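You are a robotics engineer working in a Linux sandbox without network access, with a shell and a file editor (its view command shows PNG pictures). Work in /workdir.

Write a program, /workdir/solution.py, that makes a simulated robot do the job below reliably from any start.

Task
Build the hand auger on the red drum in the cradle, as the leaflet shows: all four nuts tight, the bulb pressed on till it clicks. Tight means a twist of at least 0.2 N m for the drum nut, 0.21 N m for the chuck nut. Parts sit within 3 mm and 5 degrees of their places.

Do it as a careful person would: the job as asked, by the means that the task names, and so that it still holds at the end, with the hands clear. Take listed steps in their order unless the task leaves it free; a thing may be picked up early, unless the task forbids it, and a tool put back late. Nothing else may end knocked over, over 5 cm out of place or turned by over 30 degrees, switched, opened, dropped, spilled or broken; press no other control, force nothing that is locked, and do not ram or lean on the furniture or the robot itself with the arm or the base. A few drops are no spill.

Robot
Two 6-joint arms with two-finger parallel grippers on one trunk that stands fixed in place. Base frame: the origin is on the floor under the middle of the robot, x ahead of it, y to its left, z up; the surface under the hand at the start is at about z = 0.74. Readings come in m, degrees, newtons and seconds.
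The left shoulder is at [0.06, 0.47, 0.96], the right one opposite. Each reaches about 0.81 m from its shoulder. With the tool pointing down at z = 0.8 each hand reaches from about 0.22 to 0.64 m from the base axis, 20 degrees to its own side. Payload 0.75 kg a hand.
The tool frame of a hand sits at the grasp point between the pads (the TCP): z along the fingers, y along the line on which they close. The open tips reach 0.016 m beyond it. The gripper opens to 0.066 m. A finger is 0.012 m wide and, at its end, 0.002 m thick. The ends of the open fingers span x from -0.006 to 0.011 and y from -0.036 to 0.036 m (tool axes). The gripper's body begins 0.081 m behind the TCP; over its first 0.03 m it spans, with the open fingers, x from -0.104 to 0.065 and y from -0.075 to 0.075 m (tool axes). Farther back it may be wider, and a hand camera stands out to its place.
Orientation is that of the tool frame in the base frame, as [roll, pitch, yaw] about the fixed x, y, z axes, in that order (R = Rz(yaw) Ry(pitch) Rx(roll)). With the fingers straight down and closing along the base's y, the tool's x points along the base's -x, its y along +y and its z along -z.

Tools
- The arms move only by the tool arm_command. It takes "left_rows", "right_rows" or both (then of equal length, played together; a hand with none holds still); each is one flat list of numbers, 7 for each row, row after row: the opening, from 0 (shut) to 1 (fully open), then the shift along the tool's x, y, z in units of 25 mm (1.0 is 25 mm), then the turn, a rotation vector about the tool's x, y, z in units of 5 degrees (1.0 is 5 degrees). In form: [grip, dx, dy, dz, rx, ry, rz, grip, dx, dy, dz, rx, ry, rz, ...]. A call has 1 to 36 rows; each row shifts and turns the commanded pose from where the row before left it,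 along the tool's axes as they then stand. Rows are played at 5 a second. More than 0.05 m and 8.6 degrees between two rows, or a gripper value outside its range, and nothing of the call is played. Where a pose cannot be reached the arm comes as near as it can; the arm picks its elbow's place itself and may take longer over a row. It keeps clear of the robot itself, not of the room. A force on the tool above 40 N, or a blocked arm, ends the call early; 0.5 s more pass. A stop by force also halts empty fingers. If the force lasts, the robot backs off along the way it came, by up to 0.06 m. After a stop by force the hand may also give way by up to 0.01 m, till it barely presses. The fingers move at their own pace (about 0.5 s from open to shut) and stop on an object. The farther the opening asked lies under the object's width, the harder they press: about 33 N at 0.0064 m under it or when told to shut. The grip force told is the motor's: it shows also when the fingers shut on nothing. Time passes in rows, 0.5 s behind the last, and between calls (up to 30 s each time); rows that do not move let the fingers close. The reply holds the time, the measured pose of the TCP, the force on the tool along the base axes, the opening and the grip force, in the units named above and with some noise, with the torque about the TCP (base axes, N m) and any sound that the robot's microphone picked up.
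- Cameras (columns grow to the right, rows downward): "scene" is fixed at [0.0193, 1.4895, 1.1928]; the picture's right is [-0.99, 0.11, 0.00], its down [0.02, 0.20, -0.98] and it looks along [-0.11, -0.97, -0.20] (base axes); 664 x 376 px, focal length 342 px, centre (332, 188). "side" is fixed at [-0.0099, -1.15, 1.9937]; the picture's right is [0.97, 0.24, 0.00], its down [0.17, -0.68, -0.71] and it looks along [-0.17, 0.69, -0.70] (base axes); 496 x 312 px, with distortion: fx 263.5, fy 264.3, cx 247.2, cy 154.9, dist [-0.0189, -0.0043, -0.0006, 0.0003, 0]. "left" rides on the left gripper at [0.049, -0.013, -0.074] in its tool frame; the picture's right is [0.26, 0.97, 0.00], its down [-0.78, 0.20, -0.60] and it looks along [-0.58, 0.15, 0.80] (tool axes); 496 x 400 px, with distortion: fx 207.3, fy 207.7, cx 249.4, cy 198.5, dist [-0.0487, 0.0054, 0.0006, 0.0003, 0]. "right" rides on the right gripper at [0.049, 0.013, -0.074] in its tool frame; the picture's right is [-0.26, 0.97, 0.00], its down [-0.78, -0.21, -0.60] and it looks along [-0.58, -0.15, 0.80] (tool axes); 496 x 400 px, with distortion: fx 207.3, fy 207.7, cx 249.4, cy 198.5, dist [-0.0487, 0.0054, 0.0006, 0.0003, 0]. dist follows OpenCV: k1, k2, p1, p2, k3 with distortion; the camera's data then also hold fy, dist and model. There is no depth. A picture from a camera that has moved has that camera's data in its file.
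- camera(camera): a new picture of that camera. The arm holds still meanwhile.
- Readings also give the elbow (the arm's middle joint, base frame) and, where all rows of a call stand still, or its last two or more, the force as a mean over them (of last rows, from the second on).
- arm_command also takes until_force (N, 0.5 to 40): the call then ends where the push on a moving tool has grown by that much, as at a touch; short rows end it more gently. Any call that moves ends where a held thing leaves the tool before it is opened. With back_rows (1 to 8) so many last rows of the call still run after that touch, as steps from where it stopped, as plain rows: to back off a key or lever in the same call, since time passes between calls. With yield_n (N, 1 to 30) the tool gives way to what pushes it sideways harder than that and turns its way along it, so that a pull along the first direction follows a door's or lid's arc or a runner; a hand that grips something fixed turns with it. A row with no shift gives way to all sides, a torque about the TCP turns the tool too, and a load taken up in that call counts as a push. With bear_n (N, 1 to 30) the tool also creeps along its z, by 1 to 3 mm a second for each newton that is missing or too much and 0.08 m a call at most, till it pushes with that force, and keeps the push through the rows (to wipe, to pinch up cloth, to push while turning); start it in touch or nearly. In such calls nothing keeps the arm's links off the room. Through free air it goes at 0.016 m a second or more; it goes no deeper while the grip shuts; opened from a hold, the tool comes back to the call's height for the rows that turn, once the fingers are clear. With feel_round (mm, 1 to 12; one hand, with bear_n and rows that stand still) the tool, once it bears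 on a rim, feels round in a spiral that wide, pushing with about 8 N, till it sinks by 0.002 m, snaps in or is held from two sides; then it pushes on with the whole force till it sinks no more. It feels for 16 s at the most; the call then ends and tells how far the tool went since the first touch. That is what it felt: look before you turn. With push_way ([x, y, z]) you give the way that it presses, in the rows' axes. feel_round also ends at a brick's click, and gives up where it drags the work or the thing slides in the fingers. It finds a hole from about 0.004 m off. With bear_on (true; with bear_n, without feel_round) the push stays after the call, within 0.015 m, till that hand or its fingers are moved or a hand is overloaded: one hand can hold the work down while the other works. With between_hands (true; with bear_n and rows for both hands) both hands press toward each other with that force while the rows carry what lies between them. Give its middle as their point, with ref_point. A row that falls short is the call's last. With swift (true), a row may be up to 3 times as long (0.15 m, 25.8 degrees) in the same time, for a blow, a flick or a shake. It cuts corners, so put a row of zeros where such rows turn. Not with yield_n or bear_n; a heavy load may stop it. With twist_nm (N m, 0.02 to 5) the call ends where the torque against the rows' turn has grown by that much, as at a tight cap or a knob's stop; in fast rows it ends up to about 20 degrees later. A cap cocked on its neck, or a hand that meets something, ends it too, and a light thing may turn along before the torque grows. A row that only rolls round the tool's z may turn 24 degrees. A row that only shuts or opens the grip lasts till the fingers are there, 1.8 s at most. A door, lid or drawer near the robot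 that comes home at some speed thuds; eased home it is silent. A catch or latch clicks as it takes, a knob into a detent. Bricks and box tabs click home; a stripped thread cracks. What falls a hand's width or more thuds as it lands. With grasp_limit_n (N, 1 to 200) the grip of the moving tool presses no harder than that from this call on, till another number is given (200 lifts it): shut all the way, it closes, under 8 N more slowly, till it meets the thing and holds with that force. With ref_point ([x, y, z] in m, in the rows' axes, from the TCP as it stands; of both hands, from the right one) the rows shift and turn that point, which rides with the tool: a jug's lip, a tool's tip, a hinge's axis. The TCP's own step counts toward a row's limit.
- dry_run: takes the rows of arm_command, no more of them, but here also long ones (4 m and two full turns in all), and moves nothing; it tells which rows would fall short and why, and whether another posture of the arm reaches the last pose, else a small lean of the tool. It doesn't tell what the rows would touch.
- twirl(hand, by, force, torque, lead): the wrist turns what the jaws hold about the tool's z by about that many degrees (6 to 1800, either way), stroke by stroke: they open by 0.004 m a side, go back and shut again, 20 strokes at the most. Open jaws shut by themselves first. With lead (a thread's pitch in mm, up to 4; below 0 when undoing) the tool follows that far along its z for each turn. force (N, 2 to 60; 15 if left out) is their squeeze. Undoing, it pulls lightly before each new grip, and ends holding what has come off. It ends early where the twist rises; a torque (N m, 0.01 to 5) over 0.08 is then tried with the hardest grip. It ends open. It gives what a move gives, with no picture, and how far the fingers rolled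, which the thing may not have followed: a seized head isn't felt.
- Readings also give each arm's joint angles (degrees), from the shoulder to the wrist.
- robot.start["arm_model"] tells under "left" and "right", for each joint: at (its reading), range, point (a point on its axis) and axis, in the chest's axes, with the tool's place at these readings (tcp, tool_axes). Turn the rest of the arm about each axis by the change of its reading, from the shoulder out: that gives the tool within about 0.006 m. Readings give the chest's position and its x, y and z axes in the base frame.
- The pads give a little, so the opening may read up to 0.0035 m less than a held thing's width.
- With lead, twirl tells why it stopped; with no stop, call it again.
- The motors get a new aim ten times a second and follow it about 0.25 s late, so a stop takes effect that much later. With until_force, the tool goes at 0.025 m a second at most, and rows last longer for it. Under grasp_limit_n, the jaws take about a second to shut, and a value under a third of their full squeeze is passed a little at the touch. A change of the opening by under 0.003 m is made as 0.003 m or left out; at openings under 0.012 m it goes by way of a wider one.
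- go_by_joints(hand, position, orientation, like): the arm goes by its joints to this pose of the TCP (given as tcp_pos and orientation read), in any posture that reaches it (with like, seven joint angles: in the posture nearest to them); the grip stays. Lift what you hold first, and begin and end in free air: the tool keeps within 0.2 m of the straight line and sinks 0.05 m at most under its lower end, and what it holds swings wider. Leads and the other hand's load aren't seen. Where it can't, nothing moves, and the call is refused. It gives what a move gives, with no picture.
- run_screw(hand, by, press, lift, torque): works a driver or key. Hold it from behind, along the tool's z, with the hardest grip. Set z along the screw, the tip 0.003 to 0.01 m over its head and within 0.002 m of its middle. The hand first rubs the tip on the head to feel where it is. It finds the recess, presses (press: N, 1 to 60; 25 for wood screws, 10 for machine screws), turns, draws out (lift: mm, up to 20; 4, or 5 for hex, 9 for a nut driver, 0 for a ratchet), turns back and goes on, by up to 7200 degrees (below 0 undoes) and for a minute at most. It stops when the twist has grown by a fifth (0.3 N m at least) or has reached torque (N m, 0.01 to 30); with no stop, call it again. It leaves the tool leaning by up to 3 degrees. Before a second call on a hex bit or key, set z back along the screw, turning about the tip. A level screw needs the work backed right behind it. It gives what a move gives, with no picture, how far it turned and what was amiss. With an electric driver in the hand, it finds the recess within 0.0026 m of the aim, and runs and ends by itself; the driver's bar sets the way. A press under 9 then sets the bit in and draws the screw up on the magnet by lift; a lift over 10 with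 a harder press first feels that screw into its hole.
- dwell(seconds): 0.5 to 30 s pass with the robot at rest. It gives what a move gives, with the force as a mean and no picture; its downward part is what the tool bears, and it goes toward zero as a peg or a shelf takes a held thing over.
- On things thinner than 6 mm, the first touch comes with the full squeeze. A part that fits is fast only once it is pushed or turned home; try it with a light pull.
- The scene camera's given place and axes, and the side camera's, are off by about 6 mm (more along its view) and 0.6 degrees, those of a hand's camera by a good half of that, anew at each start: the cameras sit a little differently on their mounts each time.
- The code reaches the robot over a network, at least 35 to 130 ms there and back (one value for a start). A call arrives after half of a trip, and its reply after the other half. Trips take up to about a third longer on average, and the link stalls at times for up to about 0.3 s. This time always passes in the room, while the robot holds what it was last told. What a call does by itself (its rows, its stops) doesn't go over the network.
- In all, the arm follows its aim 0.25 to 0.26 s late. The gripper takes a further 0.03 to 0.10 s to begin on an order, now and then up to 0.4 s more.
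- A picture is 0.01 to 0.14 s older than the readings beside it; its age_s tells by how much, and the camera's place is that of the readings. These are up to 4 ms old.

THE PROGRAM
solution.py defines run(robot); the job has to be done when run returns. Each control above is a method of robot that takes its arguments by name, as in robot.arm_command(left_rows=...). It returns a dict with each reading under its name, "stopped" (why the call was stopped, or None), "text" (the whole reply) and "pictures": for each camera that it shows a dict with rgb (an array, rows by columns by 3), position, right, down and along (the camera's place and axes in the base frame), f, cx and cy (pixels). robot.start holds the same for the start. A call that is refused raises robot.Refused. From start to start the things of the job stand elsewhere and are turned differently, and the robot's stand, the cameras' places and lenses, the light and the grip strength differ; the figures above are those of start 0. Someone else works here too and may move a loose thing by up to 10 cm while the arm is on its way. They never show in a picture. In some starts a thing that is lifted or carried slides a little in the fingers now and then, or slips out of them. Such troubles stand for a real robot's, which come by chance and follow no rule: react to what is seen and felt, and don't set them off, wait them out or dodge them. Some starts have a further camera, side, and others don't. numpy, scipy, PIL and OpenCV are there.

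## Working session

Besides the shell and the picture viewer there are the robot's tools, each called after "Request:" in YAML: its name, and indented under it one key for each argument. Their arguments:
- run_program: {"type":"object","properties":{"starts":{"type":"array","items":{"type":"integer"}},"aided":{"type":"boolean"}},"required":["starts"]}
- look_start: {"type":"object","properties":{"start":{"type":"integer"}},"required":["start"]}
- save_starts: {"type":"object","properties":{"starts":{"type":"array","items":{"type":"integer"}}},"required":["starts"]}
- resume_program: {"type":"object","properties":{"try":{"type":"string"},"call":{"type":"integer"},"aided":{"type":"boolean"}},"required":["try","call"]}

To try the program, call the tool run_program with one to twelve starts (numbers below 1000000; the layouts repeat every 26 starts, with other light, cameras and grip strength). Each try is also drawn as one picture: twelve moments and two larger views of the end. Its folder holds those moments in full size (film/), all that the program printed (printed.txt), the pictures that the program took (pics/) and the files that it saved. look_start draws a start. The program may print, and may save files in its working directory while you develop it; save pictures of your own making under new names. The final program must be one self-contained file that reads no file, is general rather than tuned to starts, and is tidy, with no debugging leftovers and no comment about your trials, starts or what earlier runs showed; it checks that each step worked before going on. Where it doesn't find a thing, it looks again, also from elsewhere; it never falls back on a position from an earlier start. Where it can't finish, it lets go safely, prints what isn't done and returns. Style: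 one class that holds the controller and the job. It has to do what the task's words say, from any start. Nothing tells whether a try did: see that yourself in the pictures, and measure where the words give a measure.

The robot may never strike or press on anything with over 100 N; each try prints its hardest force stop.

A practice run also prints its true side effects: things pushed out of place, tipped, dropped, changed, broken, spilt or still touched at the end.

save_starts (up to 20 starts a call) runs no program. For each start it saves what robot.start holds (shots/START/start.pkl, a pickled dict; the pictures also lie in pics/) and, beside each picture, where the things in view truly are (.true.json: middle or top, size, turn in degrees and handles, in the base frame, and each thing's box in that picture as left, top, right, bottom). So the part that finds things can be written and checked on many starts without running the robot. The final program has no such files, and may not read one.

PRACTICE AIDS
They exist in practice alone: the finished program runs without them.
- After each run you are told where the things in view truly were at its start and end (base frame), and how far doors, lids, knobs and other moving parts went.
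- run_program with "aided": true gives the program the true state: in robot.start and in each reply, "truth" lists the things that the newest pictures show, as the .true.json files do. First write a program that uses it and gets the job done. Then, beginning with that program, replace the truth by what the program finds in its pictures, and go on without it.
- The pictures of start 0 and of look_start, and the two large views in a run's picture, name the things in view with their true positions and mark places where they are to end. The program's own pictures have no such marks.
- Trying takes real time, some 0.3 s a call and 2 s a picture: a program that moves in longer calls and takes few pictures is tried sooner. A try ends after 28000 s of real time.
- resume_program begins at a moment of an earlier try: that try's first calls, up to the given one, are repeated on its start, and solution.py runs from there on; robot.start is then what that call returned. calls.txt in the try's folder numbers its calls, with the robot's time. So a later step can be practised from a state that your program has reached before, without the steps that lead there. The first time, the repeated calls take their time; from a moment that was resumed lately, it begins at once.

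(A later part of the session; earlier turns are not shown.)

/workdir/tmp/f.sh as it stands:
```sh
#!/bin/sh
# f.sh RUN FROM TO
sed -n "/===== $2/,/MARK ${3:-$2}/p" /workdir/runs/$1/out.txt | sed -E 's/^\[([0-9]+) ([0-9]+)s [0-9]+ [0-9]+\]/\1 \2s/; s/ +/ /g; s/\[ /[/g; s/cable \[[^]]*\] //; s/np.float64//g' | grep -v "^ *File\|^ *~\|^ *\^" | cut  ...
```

```bash
cd /workdir; cat dev/harness.py; cat dev/e17.py; cat dev/job_5.py; ls runs/059_start183 | head -30; sed -n 975,1000p runs/059_start183/calls.txt | cut -c1-160
```

```text
import os; os.environ["OMP_NUM_THREADS"]=os.environ["OPENBLAS_NUM_THREADS"]="1"

import pickle, time, sys, os, json, glob, traceback
T0 = time.time()
np.set_printoptions(precision=2, suppress=True, linewidth=170)
KINDS = {k.name: k for k in (DRUM, COIL, COVER, RING, GRIP, COLLET, NUT, CHUCK, BULB)}
NAMES = {'auger drum': DRUM, 'cable coil': COIL, 'drum cover': COVER, 'thrust ring': RING, 'pistol grip': GRIP, 'cable collet': COLLET,
         'drum nut': NUT, 'chuck nut': CHUCK, 'auger bulb': BULB}
def notes(j): return [l for l in j.reply['text'].split('\n') if l and not l.startswith(('left_', 'right_', 'chest', 'clock', 'left joints', 'right joints', 'taken', 'stopped', 'stops so'))]
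class Spy:
    def __init__(s, robot, calls=0):
        s.robot = robot; s.start = robot.start; s.Refused = robot.Refused; s.calls = calls; s.log = []; s.truth = robot.start.get('truth'); s.tag = ''
    def __getattr__(s, name):
        def call(**kw):
            assert time.time() - T0 < 7500, 'too long'
            r = getattr(s.robot, name)(**kw); s.calls += 1
            if r.get('truth') is not None and name == 'camera': s.truth = r['truth']
            s.log.append(dict(n=s.calls, name=name, kw=kw, tag=s.tag, r={k: v for k, v in r.items() if k not in ('pictures',)}))
            if r.get('stopped'): print(f'  [{s.calls}] stopped:', r['stopped'][:100], flush=True)
            elif name != 'camera' and 'short' in r.get('text', ''): print(f'  [{s.calls}] short:', [l[:150] for l in r['text'].split('\n') if 'short' in l], flush=True)
            for l in r.get('text', '').split('\n'):
                if 'sound' in l or 'heard' in l: print(f'  [{s.calls}]', l[:150], flush=True)
            return r
        return call
def mm(v): return (np.asarray(v) * 1000).round(1)
def r2(v): return np.round(v, 2)
def union(truths):
    out = []
    for T in truths:
        for t in T or []:
            if not any(o['name'] == t['name'] and np.allclose(o['centre'], t['centre'], atol=.004) for o in out): out.append(t)
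    return out
def mid(k, p): return carry(p, UP * k.posts[:, 4].max() / 2)
def place_of(t):
    k = NAMES[t['name']]; c = np.array(t['centre']); p = np.r_[c[:2], t['foot_top_z'][0]]; yaw = t['yaw']
    if k is DRUM: return pose([c[0] - .012, c[1], RIM])
    if k is COVER: yaw += 90; p -= polar(.012, yaw)
    if k is GRIP: p -= polar(.0475, yaw)
    if t['tilt'] > 60: R = max((turn('z', yaw) @ turn('x', s * t['tilt']) for s in (1, -1)), key=lambda R: R[:2, 2] @ ((-1, -1) if k is COLLET else (1, 1))); return pose(c - R[:, 2] * t['size'][2] / 2, R)
    return pose(p, turn('z', yaw))
class Dev(Job):
    count = 0
    def __init__(s, robot):
        s.t0 = time.time(); s.c0 = time.process_time(); super().__init__(Spy(robot))
    def look(s, arm):
        v = super().look(arm); v.n = s.robot.calls; v.tag = s.robot.tag; v.truth = s.robot.truth
        w = Bag(**vars(v)); w.rgb = v.rgb.astype(np.uint8); w.arm = arm.name; w.screens = None; w.tool = s.tool(arm); w.mount = arm.mount; w.offsets = arm.offsets
        w.things = [(t.kind.name, t.place.copy()) for t in s.things]; w.held = arm.held and (arm.held.kind.name, arm.held.grasp.copy())
        with open('views.pkl', 'ab') as f: pickle.dump(w, f)
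        return v
    def say(s, *a): print(f'[{s.robot.calls} {s.reply["clock"]:.0f}s {time.time() - s.t0:.0f} {time.process_time() - s.c0:.0f}]', *a, flush=True)
    def dump(s): pickle.dump(s.robot.log, open('log.pkl', 'wb'))
    def mark(s, name):
        d = {k: v for k, v in vars(s).items() if k not in ('robot', 'reply', 'clutter', 'mishaps')}; d['clutter'] = np.clip(s.clutter * 2000, -100, 127).round().astype(np.int8)
        import zlib; open(f'state_{name}.pkl', 'wb').write(zlib.compress(pickle.dumps((s.robot.calls, d)), 1)); s.say('MARK', name); s.dump()
    @classmethod
    def resume(c, robot, path):
        import zlib; s = c.__new__(c); calls, d = pickle.loads(zlib.decompress(open(path, 'rb').read())); vars(s).update(d); s.clutter = s.clutter.astype(np.float32) / 2000
        s.robot = Spy(robot, calls); s.mishaps = (Trouble, robot.Refused, ValueError); s.t0 = time.time(); s.c0 = time.process_time(); s.sense(robot.start); s.drum.kind = DRUM
        for t, st in zip(s.parts, STEPS):
            t.kind, t.step = st.kind, st
            if hasattr(t, 'hold'): t.hold = min(t.kind.holds, key=lambda w: abs(w.tools - t.hold.tools).sum())
        return s
    def thing(s, kind, k=0): return [t for t in s.parts if t.kind is kind][k]
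    def near(s, kind, at, T=None):
        c = [t for t in T or s.robot.truth or [] if NAMES.get(t['name']) is kind]
        return min(c, key=lambda t: np.linalg.norm(np.array(t['centre']) - at)) if c else None
    def tru(s, kind, at):
        t = s.near(kind, at); return t and (t['centre'], t['yaw'], t['tilt'])
    def err(s, thing, T=None):
        if thing.place is None: return 'NONE'
        t = s.near(thing.kind, thing.place[:3, 3], T); up = round(np.degrees(np.arccos(np.clip(thing.place[2, 2], -1, 1))))
        return (f'up{up} ' if up > 3 else '') + (f'e{mm(mid(thing.kind, thing.place) - mid(thing.kind, place_of(t))).round()}' + (f' tilt{t["tilt"]}' if t['tilt'] > 3 else '') if t else '')
    def persist(s, action, *things):
        name = f'{s.count:02d}{action.__name__}'; s.robot.tag = name; s.say('=====', name, *[t.kind.name for t in things])
        def noisy(*a):
            try: return action(*a)
            except s.mishaps as e: s.say('TROUBLE', e, [f.name for f in traceback.extract_tb(e.__traceback__)][1:]); raise
        r = super().persist(noisy, *things); s.count += 1; s.mark(name[:2]); return r
    def steps(s): return super().steps()[s.count:getattr(s, 'upto', None)]
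    def recover(s):
        e = sys.exc_info()[1]; s.say('recover', e or '', [a.held and a.held.kind.name for a in s.arms]); return super().recover()
    def find_drum(s, views):
        super().find_drum(views); s.say('drum', s.err(s.drum, union([v.truth for v in views])), s.drum.place is not None and (mm(s.drum.place[:3, 3]), r2(heading(s.drum.place[:3, 0]))), len(s.sightings))
    def locate(s, views):
        r = super().locate(views); T = union([v.truth for v in views][::-1])
        s.say('locate', len(views), ' | '.join(f'{t.kind.name} {t.rating:.2f} {s.err(t, T)}' for t in s.parts if t.seat is None)); return r
    def find(s, thing):
        p = thing.place; super().find(thing); s.say('find', thing.kind.name, 'moved', p is not None and mm((thing.place - p)[:3, 3]).round(), r2(thing.rating), s.err(thing))
    def plan(s, thing, goal, *a):
        r = super().plan(thing, goal, *a); W = thing.place @ r.grasp
        s.say('plan', thing.kind.name, mm(thing.place[:3, 3]).round(), r.arm.name, 'cost', r2(r.cost), 'hold', [w is r.way for w in thing.kind.holds].index(True), 'tilt', round(np.degrees(np.arctan2(W[2, 0], W[2, 2])) % 360 - 180), 'az', round(wrap(heading(W[:3, 1]) - 90)), 'direct' if r.target is goal else ('via', mm(r.target.place[:3, 3]), r2(r.target.place[:3, 2]))); return r
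    def confirm(s, thing, views, reach, least):
        p = thing.place[:3, 3]; f = refine(thing.kind, thing.place, views, reach); r = super().confirm(thing, views, reach, least); s.say('  confirm', r, mm(f.place[:3, 3] - p), r2(f.scores), s.err(thing)); return r
    def gauge_grasp(s, arm):
        r = super().gauge_grasp(arm); f = arm.held; W = s.tool(arm) @ arm.held.grasp
        s.say('  grasp', mm(r), r2(f.score), 'open', arm.opening, s.reply[arm.name + '_grip_force'], 'lean', np.degrees(W[:2, 2]).round(1), s.err(Bag(kind=arm.held.kind, place=W)), *(('yaw', round(heading(W[:3, 0])), (s.tru(arm.held.kind, W[:3, 3]) or [0, 0])[1]) if arm.held.kind.period else ())); return r
    def inspect(s, arm, witness=None, part=None):
        f = super().inspect(arm, witness, part); x = f.x
        s.say('  inspect', mm(x[:3]), x[3:6].round(1), 'cable', mm(x[6:8]), *(('part', mm(x[8:11]), x[11:14].round(1)) if arm.held else ()), *(('wit', mm(x[14:17])) if witness else ()), r2(f.scores), *(('seat', mm(part.seat[2, 3]), *([r2(heading(part.seat[:3, 0]))] if part.kind is GRIP else []), s.tru(part.kind, part.place[:3, 3])) if part else ())); return f
    def settle(s, arm, tool, point=PAD, *a, **k):
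        r = super().settle(arm, tool, point, *a, **k); s.last_settle = mm(s.miss(arm, tool, point)[:3]); return r
    def lower(s, arm, goal, point, *a):
        r = super().lower(arm, goal, point, *a); s.say('  lower', s.last_settle if hasattr(s, 'last_settle') else '', '->', mm(s.miss(arm, goal, point)[:3]), 'foot z', mm((s.tool(arm) @ arm.held.grasp)[2, 3] - s.drum.place[2, 3]), 'F', s.reply[arm.name + '_force']); return r
    def bring(s, arm, goal):
        r = super().bring(arm, goal); s.say('  bring az', round(heading(s.tool(arm)[:3, 1]) - 90), 'q', arm.q.round(), 'turned', round(heading(r[:3, 0]))); return r
    def wrench(s, arm, thing, path, push, rows, idle, *a):
        r = super().wrench(arm, thing, path, push, rows, idle, *a); s.say('  wrench', r2(r[0]), 'idle', r2(idle[[0, -1]]), s.last_open); return r
    def twist(s, arm):
        s.last_open = arm.opening; return super().twist(arm)
    last_open = 0
    def bear(s, arm, tool, point, forces, give):
        r = super().bear(arm, tool, point, forces, give); s.say('  bear', r, mm(s.miss(arm, tool, point)[:3])); return r
    def plan_swing(s, thing):
        r = super().plan_swing(thing); s.say('  plan swing', r[0].name, 'from', r2(heading(thing.seat[:3, 0])), 'by', r2(r[2])); return r
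    def plan_rake(s, thing, rake):
        r = super().plan_rake(thing, rake); s.say('  plan rake', r2(r[0]), *((len(r[1]), mm(r[1][0][:3, 3]), [round(heading(r[1][k][:3, 0])) for k in (0, -1)], 'end', mm(r[2][:3, 3])) if r[1] else ())); return r
    def plan_roll(s, thing):
        r = super().plan_roll(thing); s.say('  plan roll', r[0].name, r2(r[1:])); return r
    def plan_pinch(s, *a):
        r = super().plan_pinch(*a); s.say('  plan pinch', r2(r.cost), *((r.arm.name, r.tilt, r.azimuths[[0, -1]].round(), 'lean', r.lean) if r.cost < np.inf else ())); return r
def run(robot):
    out = sys.stdout; sys.stdout = open('out.txt', 'w', buffering=1)
    j = begin(robot)
    try: main(j)
    except Exception: traceback.print_exc(file=sys.stdout); print('CRASH', file=out)
    finally: j.dump(); j.say('end', 'MB', __import__('resource').getrusage(0).ru_maxrss // 1024); sys.stdout = out; print('steps done', j.count)
def begin(robot):
    for path, clock in (('056_start166/state_01', 290), ('056_start160/state_00', 281)):
        if abs(robot.start['clock'] - clock) < 4:
            j = Dev.resume(robot, f'/workdir/runs/{path}.pkl'); j.which = path; return j
def main(j):
    if '166' in j.which:
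        j.count, j.upto = 2, 3; j.run()
    else:
        ring = j.thing(RING); arm = j.fetch(ring, j.target(ring)); j.say('got it'); j.recover()

    # ------------------------------------------------------------ the whole job

    def prepare(self):
        """Gauges the cameras and the arms, and finds the drum and the parts."""
        for arm in self.arms:
            self.gauge_camera(arm)
        views = []
        for shift in (0, 0.08, -0.05):
            if self.drum.place is None:
                views += self.sweep(shift)
                self.find_drum(views)
        if self.drum.place is None:
            raise Trouble('the drum is not to be seen')
        arms = sorted(self.arms, key=lambda arm: np.linalg.norm(arm.shoulder - self.drum.place[:3, 3]))
        for ways, wanted in zip(GAUGING, (self.parts[:2], self.parts)):
            for arm in arms:
                self.gauge_arm(arm, ways)
            self.survey(wanted, views)

    def recover(self):
        """Takes the hands up and off the work, and stands on the table what one of them holds."""
        for arm in sorted(self.arms, key=lambda arm: bool(arm.held)):
            if arm.held:
                place = self.tool(arm) @ arm.held.grasp
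                if np.hypot(*(place - self.drum.place)[:2, 3]) < 0.1:
                    step = arm.held.step
                    self.lift(arm, max(RIM + step.seat[2, 3] + step.high - place[2, 3], 0))
                self.put_back(arm)
            elif not arm.parked:
                self.set_grip(arm, arm.opening + 0.006)
                self.lift(arm, 0.03)
            self.park(arm)

    def persist(self, action, *things):
        """Does a step; after trouble, it recovers and tries the step again."""
        for left in (2, 1, 0):
            try:
                return action(*things)
            except self.mishaps:
                if not left:
                    raise
            try:
                self.recover()
            except self.mishaps:
                self.recover()

    def steps(self):
        coil, cover, *nuts, ring, grip, collet, chuck, bulb = self.parts
        return [('find the parts', self.prepare), ('move hemmed-in parts', self.gather), ('lay the coil in', self.seat_coil, coil),
                ('move hemmed-in parts', self.gather), ('put the cover on', self.seat_cover, cover),
                *[(f'run drum nut {k + 1} down', self.start_nut, nut) for k, nut in enumerate(nuts)],
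                *[(f'tighten drum nut {k + 1}', self.fasten_nut, nut) for k, nut in enumerate(nuts)],
                ('put the thrust ring on', self.slide_on, ring), ('put the pistol grip on', self.slide_on, grip),
                ('point the pistol grip as in the leaflet', self.swing_handle, grip),
                ('put the collet on', self.slide_on, collet), ('put the chuck nut on', self.slide_on, chuck),
                ('tighten the chuck nut', self.screw_chuck, chuck), ('press the bulb on', self.press_bulb, bulb),
                ('check how the pistol grip points', self.swing_handle, grip)]

    def run(self):
        steps = self.steps()
        try:
            while steps:
                self.persist(*steps[0][1:])
                steps.pop(0)
            print('The auger is built.')
        except self.mishaps as trouble:
            print(f'Stopped: {trouble}. Not done:', '; '.join(step[0] for step in steps))
        for _ in range(2):
            try:
                return self.recover()
            except self.mishaps as trouble:
                print(f'The hands are not clear yet: {trouble}.')


def run(robot):
    Job(robot).run()
calls.txt
film
film.png
log.pkl
out.txt
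pics
printed.txt
solution.py
state_00.pkl
state_01.pkl
state_02.pkl
state_03.pkl
state_04.pkl
state_05.pkl
state_06.pkl
state_07.pkl
state_08.pkl
state_09.pkl
state_10.pkl
state_11.pkl
views.pkl
975 2236.7 s arm_command
976 2238.9 s arm_command
977 2238.9 s camera
978 2239.2 s camera
979 2239.3 s camera
980 2241.8 s arm_command
981 2242.8 s arm_command
982 2243.8 s arm_command
983 2244.8 s arm_command
984 2245.8 s arm_command
985 2247.5 s arm_command
986 2249.5 s arm_command
987 2251.1 s arm_command
988 2253.1 s arm_command
989 2254.7 s arm_command
990 2255.4 s arm_command
991 2256.6 s arm_command
992 2258.2 s arm_command
993 2264.4 s arm_command
994 2269.9 s arm_command
995 2269.9 s camera
996 2274.3 s arm_command
997 2274.4 s camera
998 2276.2 s arm_command
999 2277.8 s arm_command
1000 2281.8 s arm_command
```

```bash
cd /workdir; sh tmp/f.sh 059_start183 11 12 170 | head -90
```

```text
867 1980s ===== 11slide_on ring
872 1995s find ring moved [1. -0. -1.] 0.69 
872 1995s plan ring [458. -199. 742.] right cost 3.99 hold 0 tilt 25 az -120 ('via', array([340., 80., 740.]), array([0., 0., 1.]))
875 2007s confirm True [-1.5 -2. -2.4] [0.62] 
877 2009s confirm True [-0.1 -0.2 -0.2] [0.61 0.52] 
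881 2013s grasp 0.8 0.75 open 0.0407 30.2 lean [1. 0.4] 
884 2030s grasp 0.3 0.66 open 0.0407 29.8 lean [-0.4 0. ] 
884 2030s bring az 60 q [63. 48. 68. -0. 39. 4.] turned 180
888 2037s lower [-0.2 0. 0. ] -> [-1.4 -2.1 -7.2] foot z -62.7 F [-7.4, -13.6, 8.2]
896 2059s find ring moved [1. -1. 2.] 0.68 
896 2059s plan ring [341. 79. 742.] left cost 0.76 hold 0 tilt 45 az 65 direct
898 2066s confirm True [-0.4 1.6 -1.3] [0.77] 
900 2067s confirm True [-0. 0. 0.] [0.81 0.8 ] 
905 2073s grasp 0.6 0.85 open 0.0407 30.2 lean [0.2 -0.9] 
909 2090s grasp 0.3 0.86 open 0.0407 29.9 lean [0.2 0.2] 
909 2090s bring az -109 q [-21. 41. 49. -43. 89. 91.] turned 5
912 2098s grasp 0.2 0.87 open 0.0407 29.9 lean [-0.1 0. ] 
914 2098s inspect [-0. -2.4 2.8] [-0.3 0. -2.2] part [0.1 -0. -0.1] [-0. 0.1 0. ] wit [-0. -1.2 0.9] [0.83 0.74 0.88 0.72 0.72 0.87]
919 2107s lower [-0.2 -0.3 -1.3] -> [0.1 -0.5 0. ] foot z 119.6 F [19.5, -7.3, 0.8]
925 2116s lower [-0.2 -0.3 -1.3] -> [-0.1 0.3 -2.3] foot z 55.7 F [-4.2, 2.2, 5.6]
931 2132s inspect [-0.2 -0.8 1.1] [-0. 0.1 -1.7] [0.79 0.64 0.97] seat 55.3 None
931 2132s MARK 11
931 2132s ===== 12slide_on grip
935 2140s find grip moved [5. -2. 1.] 0.77 
935 2140s plan grip [545. -20. 740.] right cost 5.16 hold 0 tilt 40 az 87 ('via', array([520., 0., 740.]), array([0., 0., 1.]))
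938 2155s confirm True [-2.4 4.7 -1.4] [0.84] 
940 2157s confirm True [-0.1 -0.1 0. ] [0.85 0.81] 
946 2163s grasp 4.3 0.8 open 0.0379 29.9 lean [0.6 1.3] yaw 59 0
948 2171s grasp 0.9 0.86 open 0.0379 30.4 lean [-0.3 -0.5] yaw -2 0
948 2171s bring az 27 q [50. 49. 70. -35. 25. 51.] turned 0
953 2179s lower [0.6 0. 0.5] -> [-2.1 -2.6 -6.7] foot z -63.2 F [-8.7, -11.7, 7.3]
961 2197s find grip moved [1. 2. -1.] 0.69 
961 2197s plan grip [521. 2. 739.] left cost 3.42 hold 0 tilt 55 az 5 direct
963 2207s confirm True [-0.7 0.6 1.6] [0.76] 
965 2209s confirm True [0.3 -0.1 0.6] [0.6 0.8] 
969 2213s grasp 0.7 0.66 open 0.0378 30.0 lean [-1.4 -0.2] yaw 10 0
972 2226s grasp 8.0 0.7 open 0.0378 30.5 lean [0.5 0.6] yaw -126 0
974 2230s grasp 0.5 0.7 open 0.0378 29.9 lean [0. 0.4] yaw -111 0
974 2230s bring az -101 q [-19. 34. 61. -51. 79. 91.] turned 0
977 2239s grasp 0.3 0.74 open 0.0378 29.8 lean [-0.1 -0.3] yaw -110 0
979 2239s inspect [0.3 -1.6 1.9] [-0.1 -0.2 -2.4] part [0.1 0. -1.2] [-0.2 -2.3 -0.4] wit [-0.2 -0.3 0.5] [0.84 0. 0.7 0.75 0.25 0.52]
986 2250s lower [0. -0.4 0.6] -> [0.4 -0. -1.5] foot z 120.2 F [3.5, -0.3, 2.9]
989 2255s lower [0. -0.4 0.6] -> [0.1 1.2 -32.5] foot z 93.3 F [3.3, 1.4, 9.2]
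995 2270s inspect [-0.2 -0.9 1.2] [-0.2 0.2 -1.8] [0.75 0.52 0.33] seat 61.9 -112.76 None
997 2274s inspect [-0.5 -0.8 1.6] [-0.1 0.2 -1.7] [0.69 0.74 0.26] seat 62.9 -109.55 None
997 2274s TROUBLE the grip does not sit in its place ['slide_on', 'let_be']
997 2274s recover [None, None]
1025 2311s locate 12 grip 0.18 NONE | collet 0.79 | chuck 0.55 | bulb 0.79 
1061 2379s locate 28 grip 0.19 NONE | collet 0.85 | chuck 0.61 | bulb 0.76 
1087 2442s locate 40 grip 0.22 NONE | collet 0.86 | chuck 0.61 | bulb 0.80 
1087 2442s TROUBLE the grip is not to be seen ['slide_on', 'present', 'fetch', 'find', 'find']
1087 2442s recover [None, None]
1115 2506s locate 12 grip 0.12 NONE | collet 0.73 | chuck 0.57 | bulb 0.77 
1151 2570s locate 28 grip 0.11 NONE | collet 0.86 | chuck 0.62 | bulb 0.79 
1177 2628s locate 40 grip 0.22 NONE | collet 0.85 | chuck 0.64 | bulb 0.82 
1177 2628s TROUBLE the grip is not to be seen ['slide_on', 'present', 'fetch', 'find', 'find']
Stopped: the grip is not to be seen. Not done: put the pistol grip on; point the pistol grip as in the leaflet; put the collet on; put the chuck nut on; tighten the chuck
1177 2628s recover [None, None]
1180 2661s end MB 503
```

```bash
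cd /workdir; cat dev/job_0.py
```

```text
# ---------------------------------------------------------------- the job

OFFSET_SPREAD = np.array([1.5, 1.5, 2, 3, 3, 3, 0.006, 0.006, 0.006, 0.25, 0.25, 0.25])
CLEARLY, DEAD_END = 0.48, 30
SEARCH = np.array([(0, 0, 0), (0, 0, 0), (1.2, 0, 0), (-1.2, 0, 0), (0, 0.8, 0), (0, -0.8, 0), (2.3, 0, 0), (-2.3, 0, 0), (0, 0, 0)]) * MM
GAUGING = ([(0, 20, 0), (25, 35, 20), (-25, 35, -20), (0, 5, 0)],
           [(0, 25, 0), (0, 10, 40), (35, 35, 0), (45, 55, 15), (0, 55, 0), (-45, 55, -15), (-35, 35, 0), (0, 15, -45)])


class Trouble(Exception):
    """A step that did not work out."""


class Job:
    """The controller of the two arms and the steps of building the auger."""

    def __init__(self, robot):
        self.robot, self.mishaps = robot, (Trouble, robot.Refused, ValueError)
        self.arms = [Bag(name=name, side=side, shoulder=np.array([0.06, 0.47 * side, 0.96]), grip=1.0, way=np.zeros(6),
                         offsets=np.zeros(12), held=None, parked=False) for name, side in (('left', 1), ('right', -1))]
        self.parts = [Bag(kind=step.kind, step=step, place=None, seat=None, rating=0.0) for step in STEPS]
        self.drum = Bag(kind=DRUM, place=None, seat=np.eye(4))
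        self.sightings, self.decoys, self.table, self.boards, self.thuds = [], [], None, None, 0
        self.clutter = np.minimum(bare_space(), GRID[2] - np.float32(TABLE + COIL.posts[:, 4].max()))
        self.sense(robot.start)
        for arm in self.arms:
            self.reckon(arm)
            arm.mount = inverse(forward(arm, arm.q)) @ make_view(robot.start['pictures'][arm.name]).pose

    # ------------------------------------------------------------ moving

    def sense(self, reply):
        self.reply, self.thuds = reply, self.thuds + ('thud' in reply['text'])
        for arm in self.arms:
            rotation = Rotation.from_euler('xyz', reply[arm.name + '_orientation'], degrees=True).as_matrix()
            arm.q = backward(arm, pose(reply[arm.name + '_tcp_pos'], rotation), 0.0)
            arm.opening = reply[arm.name + '_opening']

    @staticmethod
    def tool(arm, q=None, offsets=None):
        """Where the tool truly is at some joint readings, by default the present ones."""
        offsets = arm.offsets if offsets is None else offsets
        return pose(offsets[6:9]) @ forward(arm, (arm.q if q is None else q) + offsets[:6])

    def eye(self, arm, q=None, offsets=None):
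        offsets = arm.offsets if offsets is None else offsets
        return self.tool(arm, q, offsets) @ pose(rotation=spin(offsets[9:])) @ arm.mount

    @staticmethod
    def joints(arm, tool, slack=0.005, bend=0.0):
        """The joint readings that put the tool at a pose, or None; it is drawn in by some slack where reach or a least bend demands."""
        inward = unit((arm.shoulder - tool[:3, 3]) * [1, 1, 0])
        for back in slack * np.linspace(0, 1, 15) ** 2:
            q = backward(arm, pose(back * inward - arm.offsets[6:9]) @ tool) - arm.offsets[:6]
            if (LOWEST < q).all() and (q < HIGHEST).all() and q[2] > bend:
                return q
        return None

    @staticmethod
    def lead(arm, q, way, push=0.0):
        """How far the joints' aims must lie beyond their places, against weight and friction and to push with a force."""
        levers = np.degrees(jacobian(arm, q)[:3])
        load = levers.T @ (UP * (arm.held.kind.weight if arm.held else 0) + push)
        return levers[2] * SAG + (load + way * np.maximum(FRICTION + 0.2 * load * np.sign(levers[2]), 0)) / STIFFNESS

    def reckon(self, arm):
        """Finds the joints' aims from the motors' torques, after a call that has moved them by itself."""
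        force, torque = (np.array(self.reply[arm.name + name]) for name in ('_force', '_ft_torque'))
        slope = jacobian(arm, arm.q, (0, 0, -HAND))
        torques = -np.r_[np.degrees(slope[:3, :3]).T @ force, slope[3:, 3:].T @ torque]
        arm.aim = arm.q + np.degrees(jacobian(arm, arm.q)[2]) * SAG + (torques - IDLE_TORQUE) / STIFFNESS
        arm.way = np.zeros(6)

    def play(self, arm, aims, **options):
        """Sends aims for the joints as rows; tells whether all of them were played."""
        rows, last = [], arm.aim
        for aim in aims:
            distance, angle = apart(forward(arm, last), forward(arm, aim))
            stages = np.linspace(last, aim, int(max(distance / 0.04, angle / 7.5)) + 2)
            for a, b in zip(stages, stages[1:]):
                step = inverse(forward(arm, a)) @ forward(arm, b)
                rows.append([arm.grip, *step[:3, 3] / 0.025, *spin_of(step[:3, :3]) / 5])
            last = aim
        arm.aim = last
        for first in range(0, len(rows), 36):
            flat = [float(value) for row in rows[first:first + 36] for value in row]
            self.sense(self.robot.arm_command(**{arm.name + '_rows': flat}, **options))
            if self.reply['stopped']:
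                self.reckon(arm)
            if arm.held and (arm.opening < 0.5 * arm.held.hold.width or 'left the tool' in (self.reply['stopped'] or '')):
                thing, arm.held = arm.held, None
                thing.place = None
                raise Trouble(f'the {thing.kind.name} slipped out of the fingers')
            if self.reply['stopped']:
                return False
        return True

    def drive(self, arm, steps, rest=0, **options):
        """Plays steps of joint readings and pushes; a row before each turning back takes up the big joints' friction."""
        aims, last = [], arm.q
        for q, push in steps:
            if q is None:
                raise Trouble('a way is out of reach')
            if abs(q - last).max() > 1e-6:
                way = np.tanh((q - last) / ONSET)
                if abs(way - arm.way)[1:3].max() > 0.6:
                    aims.append(last + self.lead(arm, last, way, push))
                arm.way = way
            aims.append(q + self.lead(arm, q, arm.way, push))
            last = q
        return self.play(arm, aims + aims[-1:] * rest, **options)

    def follow(self, arm, path, pace=0.03, rest=1, gain=0.7):
        """Leads the arm through joint readings, by pace metres a row at the most."""
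        stages = [arm.q]
        for q in path:
            if q is None:
                raise Trouble('a way is out of reach')
            distance, angle = apart(forward(arm, stages[-1]), forward(arm, q))
            count = int(max(distance / pace, angle / 6.5, abs(q - stages[-1]).max() / 6.5)) + 1
            stages += list(np.linspace(stages[-1], q, count + 1)[1:])
        done = self.drive(arm, [(q, 0.0) for q in stages[1:]], rest)
        if done:
            self.rebase(arm, stages[-1], gain)
        return done

    @staticmethod
    def rebase(arm, q, gain):
        """Puts part of the joints' distance from q down to their aims not being where they were thought to be."""
        arm.aim = arm.aim + gain * (arm.q - q)

    def straight(self, arm, start, end, step=0.02):
        """Joint readings along a straight line of the tool."""
        distance, angle = apart(start, end)
        count = int(max(distance / step, angle / 6)) + 1
        return [self.joints(arm, between(start, end, (k + 1) / count)) for k in range(count)]

    def line(self, arm, tool, pace=0.02):
        return self.follow(arm, self.straight(arm, self.tool(arm), tool, pace), 1.1 * pace)

    def lift(self, arm, rise, pace=0.012):
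        """Takes the tool straight up, drawn in as far as reach demands."""
        path = [self.joints(arm, pose(UP * z) @ self.tool(arm), 0.05, np.clip(arm.q[2] - 6, 20, 30))
                for z in np.linspace(0, rise, 2 + int(rise / pace))[1:]]
        self.follow(arm, [q for q in path if q is not None], 1.1 * pace)

    def miss(self, arm, tool, point):
        """The shift of a point of the tool, and the turn, that lead to a pose."""
        now = self.tool(arm)
        return np.r_[carry(tool, point) - carry(now, point), spin_of(tool[:3, :3] @ now[:3, :3].T)]

    def trim(self, arm, tool, point, upright=0.3, turning=(0.5, 0.5, 0.5), push=0.0):
        """One fine move toward a pose; the shoulder, whose friction is large, turns back only where it must."""
        weights = np.r_[1 / MM, 1 / MM, upright / MM, turning]
        slope, miss = jacobian(arm, arm.q + arm.offsets[:6], point) * weights[:, None], self.miss(arm, tool, point) * weights
        step, spared = (np.linalg.solve(slope.T @ slope + np.diag(reluctance), slope.T @ miss)
                        for reluctance in ([0.1] * 6, [0.1, 1e6, 0.1, 0.1, 0.1, 0.1]))
        way = np.tanh(step / ONSET)
        if step[1] * arm.way[1] <= 0 and np.linalg.norm(miss - slope @ spared) < 1:
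            step, way = spared, np.tanh(spared / ONSET)
            way[1] = 0.5 * np.sign(arm.way[1])
        q, arm.way = arm.q + step, way
        self.play(arm, [q + self.lead(arm, q, way, push)] * 2)
        return q

    def settle(self, arm, tool, point=PAD, across=0.5 * MM, along=1.5 * MM, tries=5, **options):
        """Corrects the arm in free air till a point of the tool is at its place; tells how far off it is sideways."""
        for attempt in range(tries):
            self.rebase(arm, self.trim(arm, tool, point, 0.7 * across / along, **options), 0.4)
            miss = self.miss(arm, tool, point)
            if np.hypot(*miss[:2]) < across and abs(miss[2]) < along:
                break
        return np.hypot(*miss[:2])

    def set_grip(self, arm, opening, rows=2):
        """Opens or shuts the fingers to a width in metres; with no rows, that happens in the next move."""
        arm.grip = float(np.clip(opening / OPENING, 0, 1))
        self.play(arm, [arm.aim] * rows)

    # ------------------------------------------------------------ keeping clear

    @property
    def things(self):
        """The drum and the parts whose places are known."""
        return [thing for thing in (self.drum, *self.parts) if thing.place is not None]

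    def space(self, but=(), hand=None):
        """A grid of distances from the clutter, from the known things but some, and from a hand."""
        space = self.clutter.copy()
        for thing in self.things:
            if not any(thing is spared for spared in (*but, *(arm.held for arm in self.arms))):
                stamp(space, posts_of(thing.kind, thing.place))
        if hand and not hand.parked:
            stamp(space, [(x, y, radius, 0, z + radius)
                          for (x, y, z), radius in zip(carry(self.tool(hand), HAND_BALLS[:, :3]), HAND_BALLS[:, 3])])
        return space

    def other(self, arm):
        return self.arms[arm.side > 0]

    def room(self, arm, tools, body, space):
        """How clear some points of the tool, and the forearm, are at each of some poses."""
        swings = np.nan_to_num(backward(arm, pose(-arm.offsets[6:9]) @ tools)[:, :2])
        elbows = arm.shoulder + Rotation.from_euler('ZY', swings, degrees=True).apply(UPPER_ARM)
        forearms = np.linspace(elbows, tools[:, :3, 3] - HAND * tools[:, :3, 2], 15, axis=1)
        return np.minimum(clearance(space, tools, body), gaps(space, forearms).min(1) - FOREARM_RADIUS)

    @staticmethod
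    def body(arm):
        """Points on the hand and on what it holds, in the tool's frame."""
        if not arm.held:
            return hand_points(arm.side, max(arm.opening, arm.grip * OPENING))
        return np.vstack([hand_points(arm.side, arm.opening), carry(arm.held.grasp, post_points(arm.held.kind.posts))])

    def leg(self, arm, start, end):
        """Joint readings on the way between two others; on it, the wrist keeps what is held from tipping."""
        path = np.linspace(start, end, 2 + int((abs(end - start) / [2.5, 2.5, 2.5, 5, 5, 6]).max()))
        if arm.held:
            level, ups = path.copy(), unit(np.linspace(self.tool(arm, start)[2, :3], self.tool(arm, end)[2, :3], len(path)))
            for q, up in zip(level[1:-1], ups[1:]):
                _, wrist, _, tool = chain(arm, q + arm.offsets[:6])
                rotation = righting(tool[:3, :3] @ up) @ tool[:3, :3]
                q[3:] = np.clip(backward(arm, pose(wrist + HAND * rotation[:, 2], rotation)) - arm.offsets[:6], LOWEST + 4, HIGHEST - 2)[3:]
            path = level if abs(np.diff(level, axis=0)).max() < 60 else path
        return list(path[1:])

    def route(self, arm, goal):
        """Joint readings along the lowest clear way to a pose, or along the least tight one."""
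        ends, body, space = np.array([self.tool(arm), goal]), self.body(arm), self.space(hand=self.other(arm))
        rooms, best, last = self.room(arm, ends, body, space), (np.inf, None), self.joints(arm, goal)
        for height in np.r_[0, np.arange(ends[:, 2, 3].min() + 0.03, 1.25, 0.03)]:
            corners = [self.joints(arm, pose(UP * (height - end[2, 3])) @ end, 0.2, min(q[2] - 3, 45))
                       for end, q in zip(ends, (arm.q, last)) if end[2, 3] < height]
            corners = [arm.q] + [q for q in corners if q is not None] + [last]
            path = [q for a, b in zip(corners, corners[1:]) for q in self.leg(arm, a, b)]
            tools = np.array([self.tool(arm, q) for q in path])
            away = tools[:, None, :3, 3] - ends[:, :3, 3]
            need = np.minimum((rooms - MM + 0.2 * np.linalg.norm(away, axis=2)).min(1), 0.025)
            floor = np.minimum(TABLE - 0.02 + 1.5 * np.linalg.norm(away[..., :2], axis=2).min(1), 0.83)
            lowest = (tools[:, 2, :3] @ body.T).min(1) + tools[:, 2, 3]
            short = np.maximum(need - self.room(arm, tools, body, space), floor - lowest).max()
            if short < best[0]:
                best = short, path if arm.held else corners[1:]
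            if short <= 0:
                break
        return best[1]

    def travel(self, arm, goal, pace=0.035, alone=True):
        """Takes the tool to a pose; unless it is to stay, the other arm first gets out of the way."""
        if self.joints(arm, goal) is None:
            raise Trouble('a place is out of reach')
        if alone:
            self.park(self.other(arm))
        arm.parked = False
        for slower in (1, 1.5, 2, 2, 3, 3):
            if self.follow(arm, self.route(arm, goal), pace / slower) and apart(self.tool(arm), goal)[0] < 0.02:
                return
        raise Trouble('the arm does not get where it should')

    def park(self, arm):
        if not arm.parked:
            self.travel(arm, pose([0.3, 0.47 * arm.side, 1.05], attitude(0, 0)), alone=False)
            arm.parked = True

    # ------------------------------------------------------------ looking

    def look(self, arm):
        view = make_view(self.robot.camera(camera=arm.name)['pictures'][arm.name])
        view.arm, view.q, view.opening, view.pose = arm, arm.q, arm.opening, self.eye(arm)
        view.mount = inverse(self.tool(arm)) @ view.pose
        view.screens = list(zip(FINGERS, finger_places(arm.mount, arm.opening)))
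        return view

    def gauge_camera(self, arm):
        """Finds how the camera sits on the hand, from the fingers seen against the wall."""
        best = 0.0, arm.mount
        for azimuth, tilt in ((0, 70), (-25, 60), (15, 45)):
            self.travel(arm, pose([0.45, 0.3 * arm.side, 1.1], attitude(azimuth * arm.side, tilt)))
            views = []
            for opening in (OPENING, 0.033, 0.016):
                self.set_grip(arm, opening)
                views.append(self.look(arm))
            self.set_grip(arm, OPENING)
            mount, score = fit_mount(views, arm.mount)
            best = max(best, (score, mount), key=lambda pair: pair[0])
            if score > 0.85:
                break
        arm.mount = best[1]

    def vantage(self, arm, target, swing, tilt, roll, spot, space):
        """A clear tool pose that has a target at a spot of the tool's frame, or farther along the camera's ray through it."""
        rotation, body = attitude(heading(target - arm.shoulder) + swing, tilt, roll), hand_points(arm.side, OPENING)
        for farther in np.arange(1, 2.5, 0.1):
            tool = pose(target - rotation @ (arm.mount[:3, 3] + farther * (spot - arm.mount[:3, 3])), rotation)
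            q = self.joints(arm, tool)
            if q is not None and 28 < q[2] < 135 and self.room(arm, tool[None], body, space)[0] > 0.02:
                return tool
        return None

    def look_from(self, arm, tool):
        """A picture from a pose, with the fingers open."""
        self.set_grip(arm, OPENING, 0)
        self.travel(arm, tool)
        return self.look(arm)

    def sight_drum(self, view, reach, yaws):
        """Adds a view of the drum to the sightings; tells whether it shows the drum well."""
        found = sight(view, DRUM.shape, inverse(self.eye(view.arm, view.q)) @ self.drum.place, reach, yaws)
        if found.score < 0.55:
            return False
        noise = 4 * found.covariance + np.diag(np.array([0.3 * MM] * 3 + [0.1] * 3) ** 2)
        self.sightings.append(Bag(arm=view.arm, q=view.q, place=found.place, weight=np.linalg.inv(np.linalg.cholesky(noise))))
        self.reconcile()
        return True

    def reconcile(self):
        """Finds the joints' offsets and the drum's place that best explain all sightings of the drum."""
        def misfit(x):
            drum = pose(x[24:27], turn('z', x[27]))
            rows = [x[:24] / np.tile(OFFSET_SPREAD, 2), [(x[26] - RIM) / 0.002]]
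            for seen in self.sightings:
                place = inverse(self.eye(seen.arm, seen.q, x[:12] if seen.arm.side > 0 else x[12:24])) @ drum
                change = cv2.Rodrigues(place[:3, :3] @ seen.place[:3, :3].T)[0].ravel()
                rows.append(seen.weight @ np.r_[(place - seen.place)[:3, 3], np.degrees(change)])
            return np.concatenate(rows)

        start = np.r_[self.arms[0].offsets, self.arms[1].offsets, self.drum.place[:3, 3], heading(self.drum.place[:3, 0])]
        scale = np.r_[OFFSET_SPREAD, OFFSET_SPREAD, 0.006, 0.006, 0.006, 2]
        x = least_squares(misfit, start, x_scale=scale, loss='soft_l1', f_scale=2, max_nfev=8).x
        self.arms[0].offsets, self.arms[1].offsets, self.drum.place = x[:12], x[12:24], pose(x[24:27], turn('z', x[27]))

    def gauge_arm(self, arm, ways):
        """Looks at the drum in some ways (swing, tilt, roll), to learn how the arm's readings are off."""
        space = self.space()
        for way in ways:
            tool = first_of(self.vantage(arm, self.drum.place[:3, 3], *way, np.array([x, 0, 0.14]), space) for x in (0.005, -0.045, -0.1))
            if tool is not None:
                rough = sum(seen.arm is arm for seen in self.sightings) < 3
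                self.sight_drum(self.look_from(arm, tool), 40 if rough else 15, range(-12, 13, 4) if rough else (-4, 0, 4))
```

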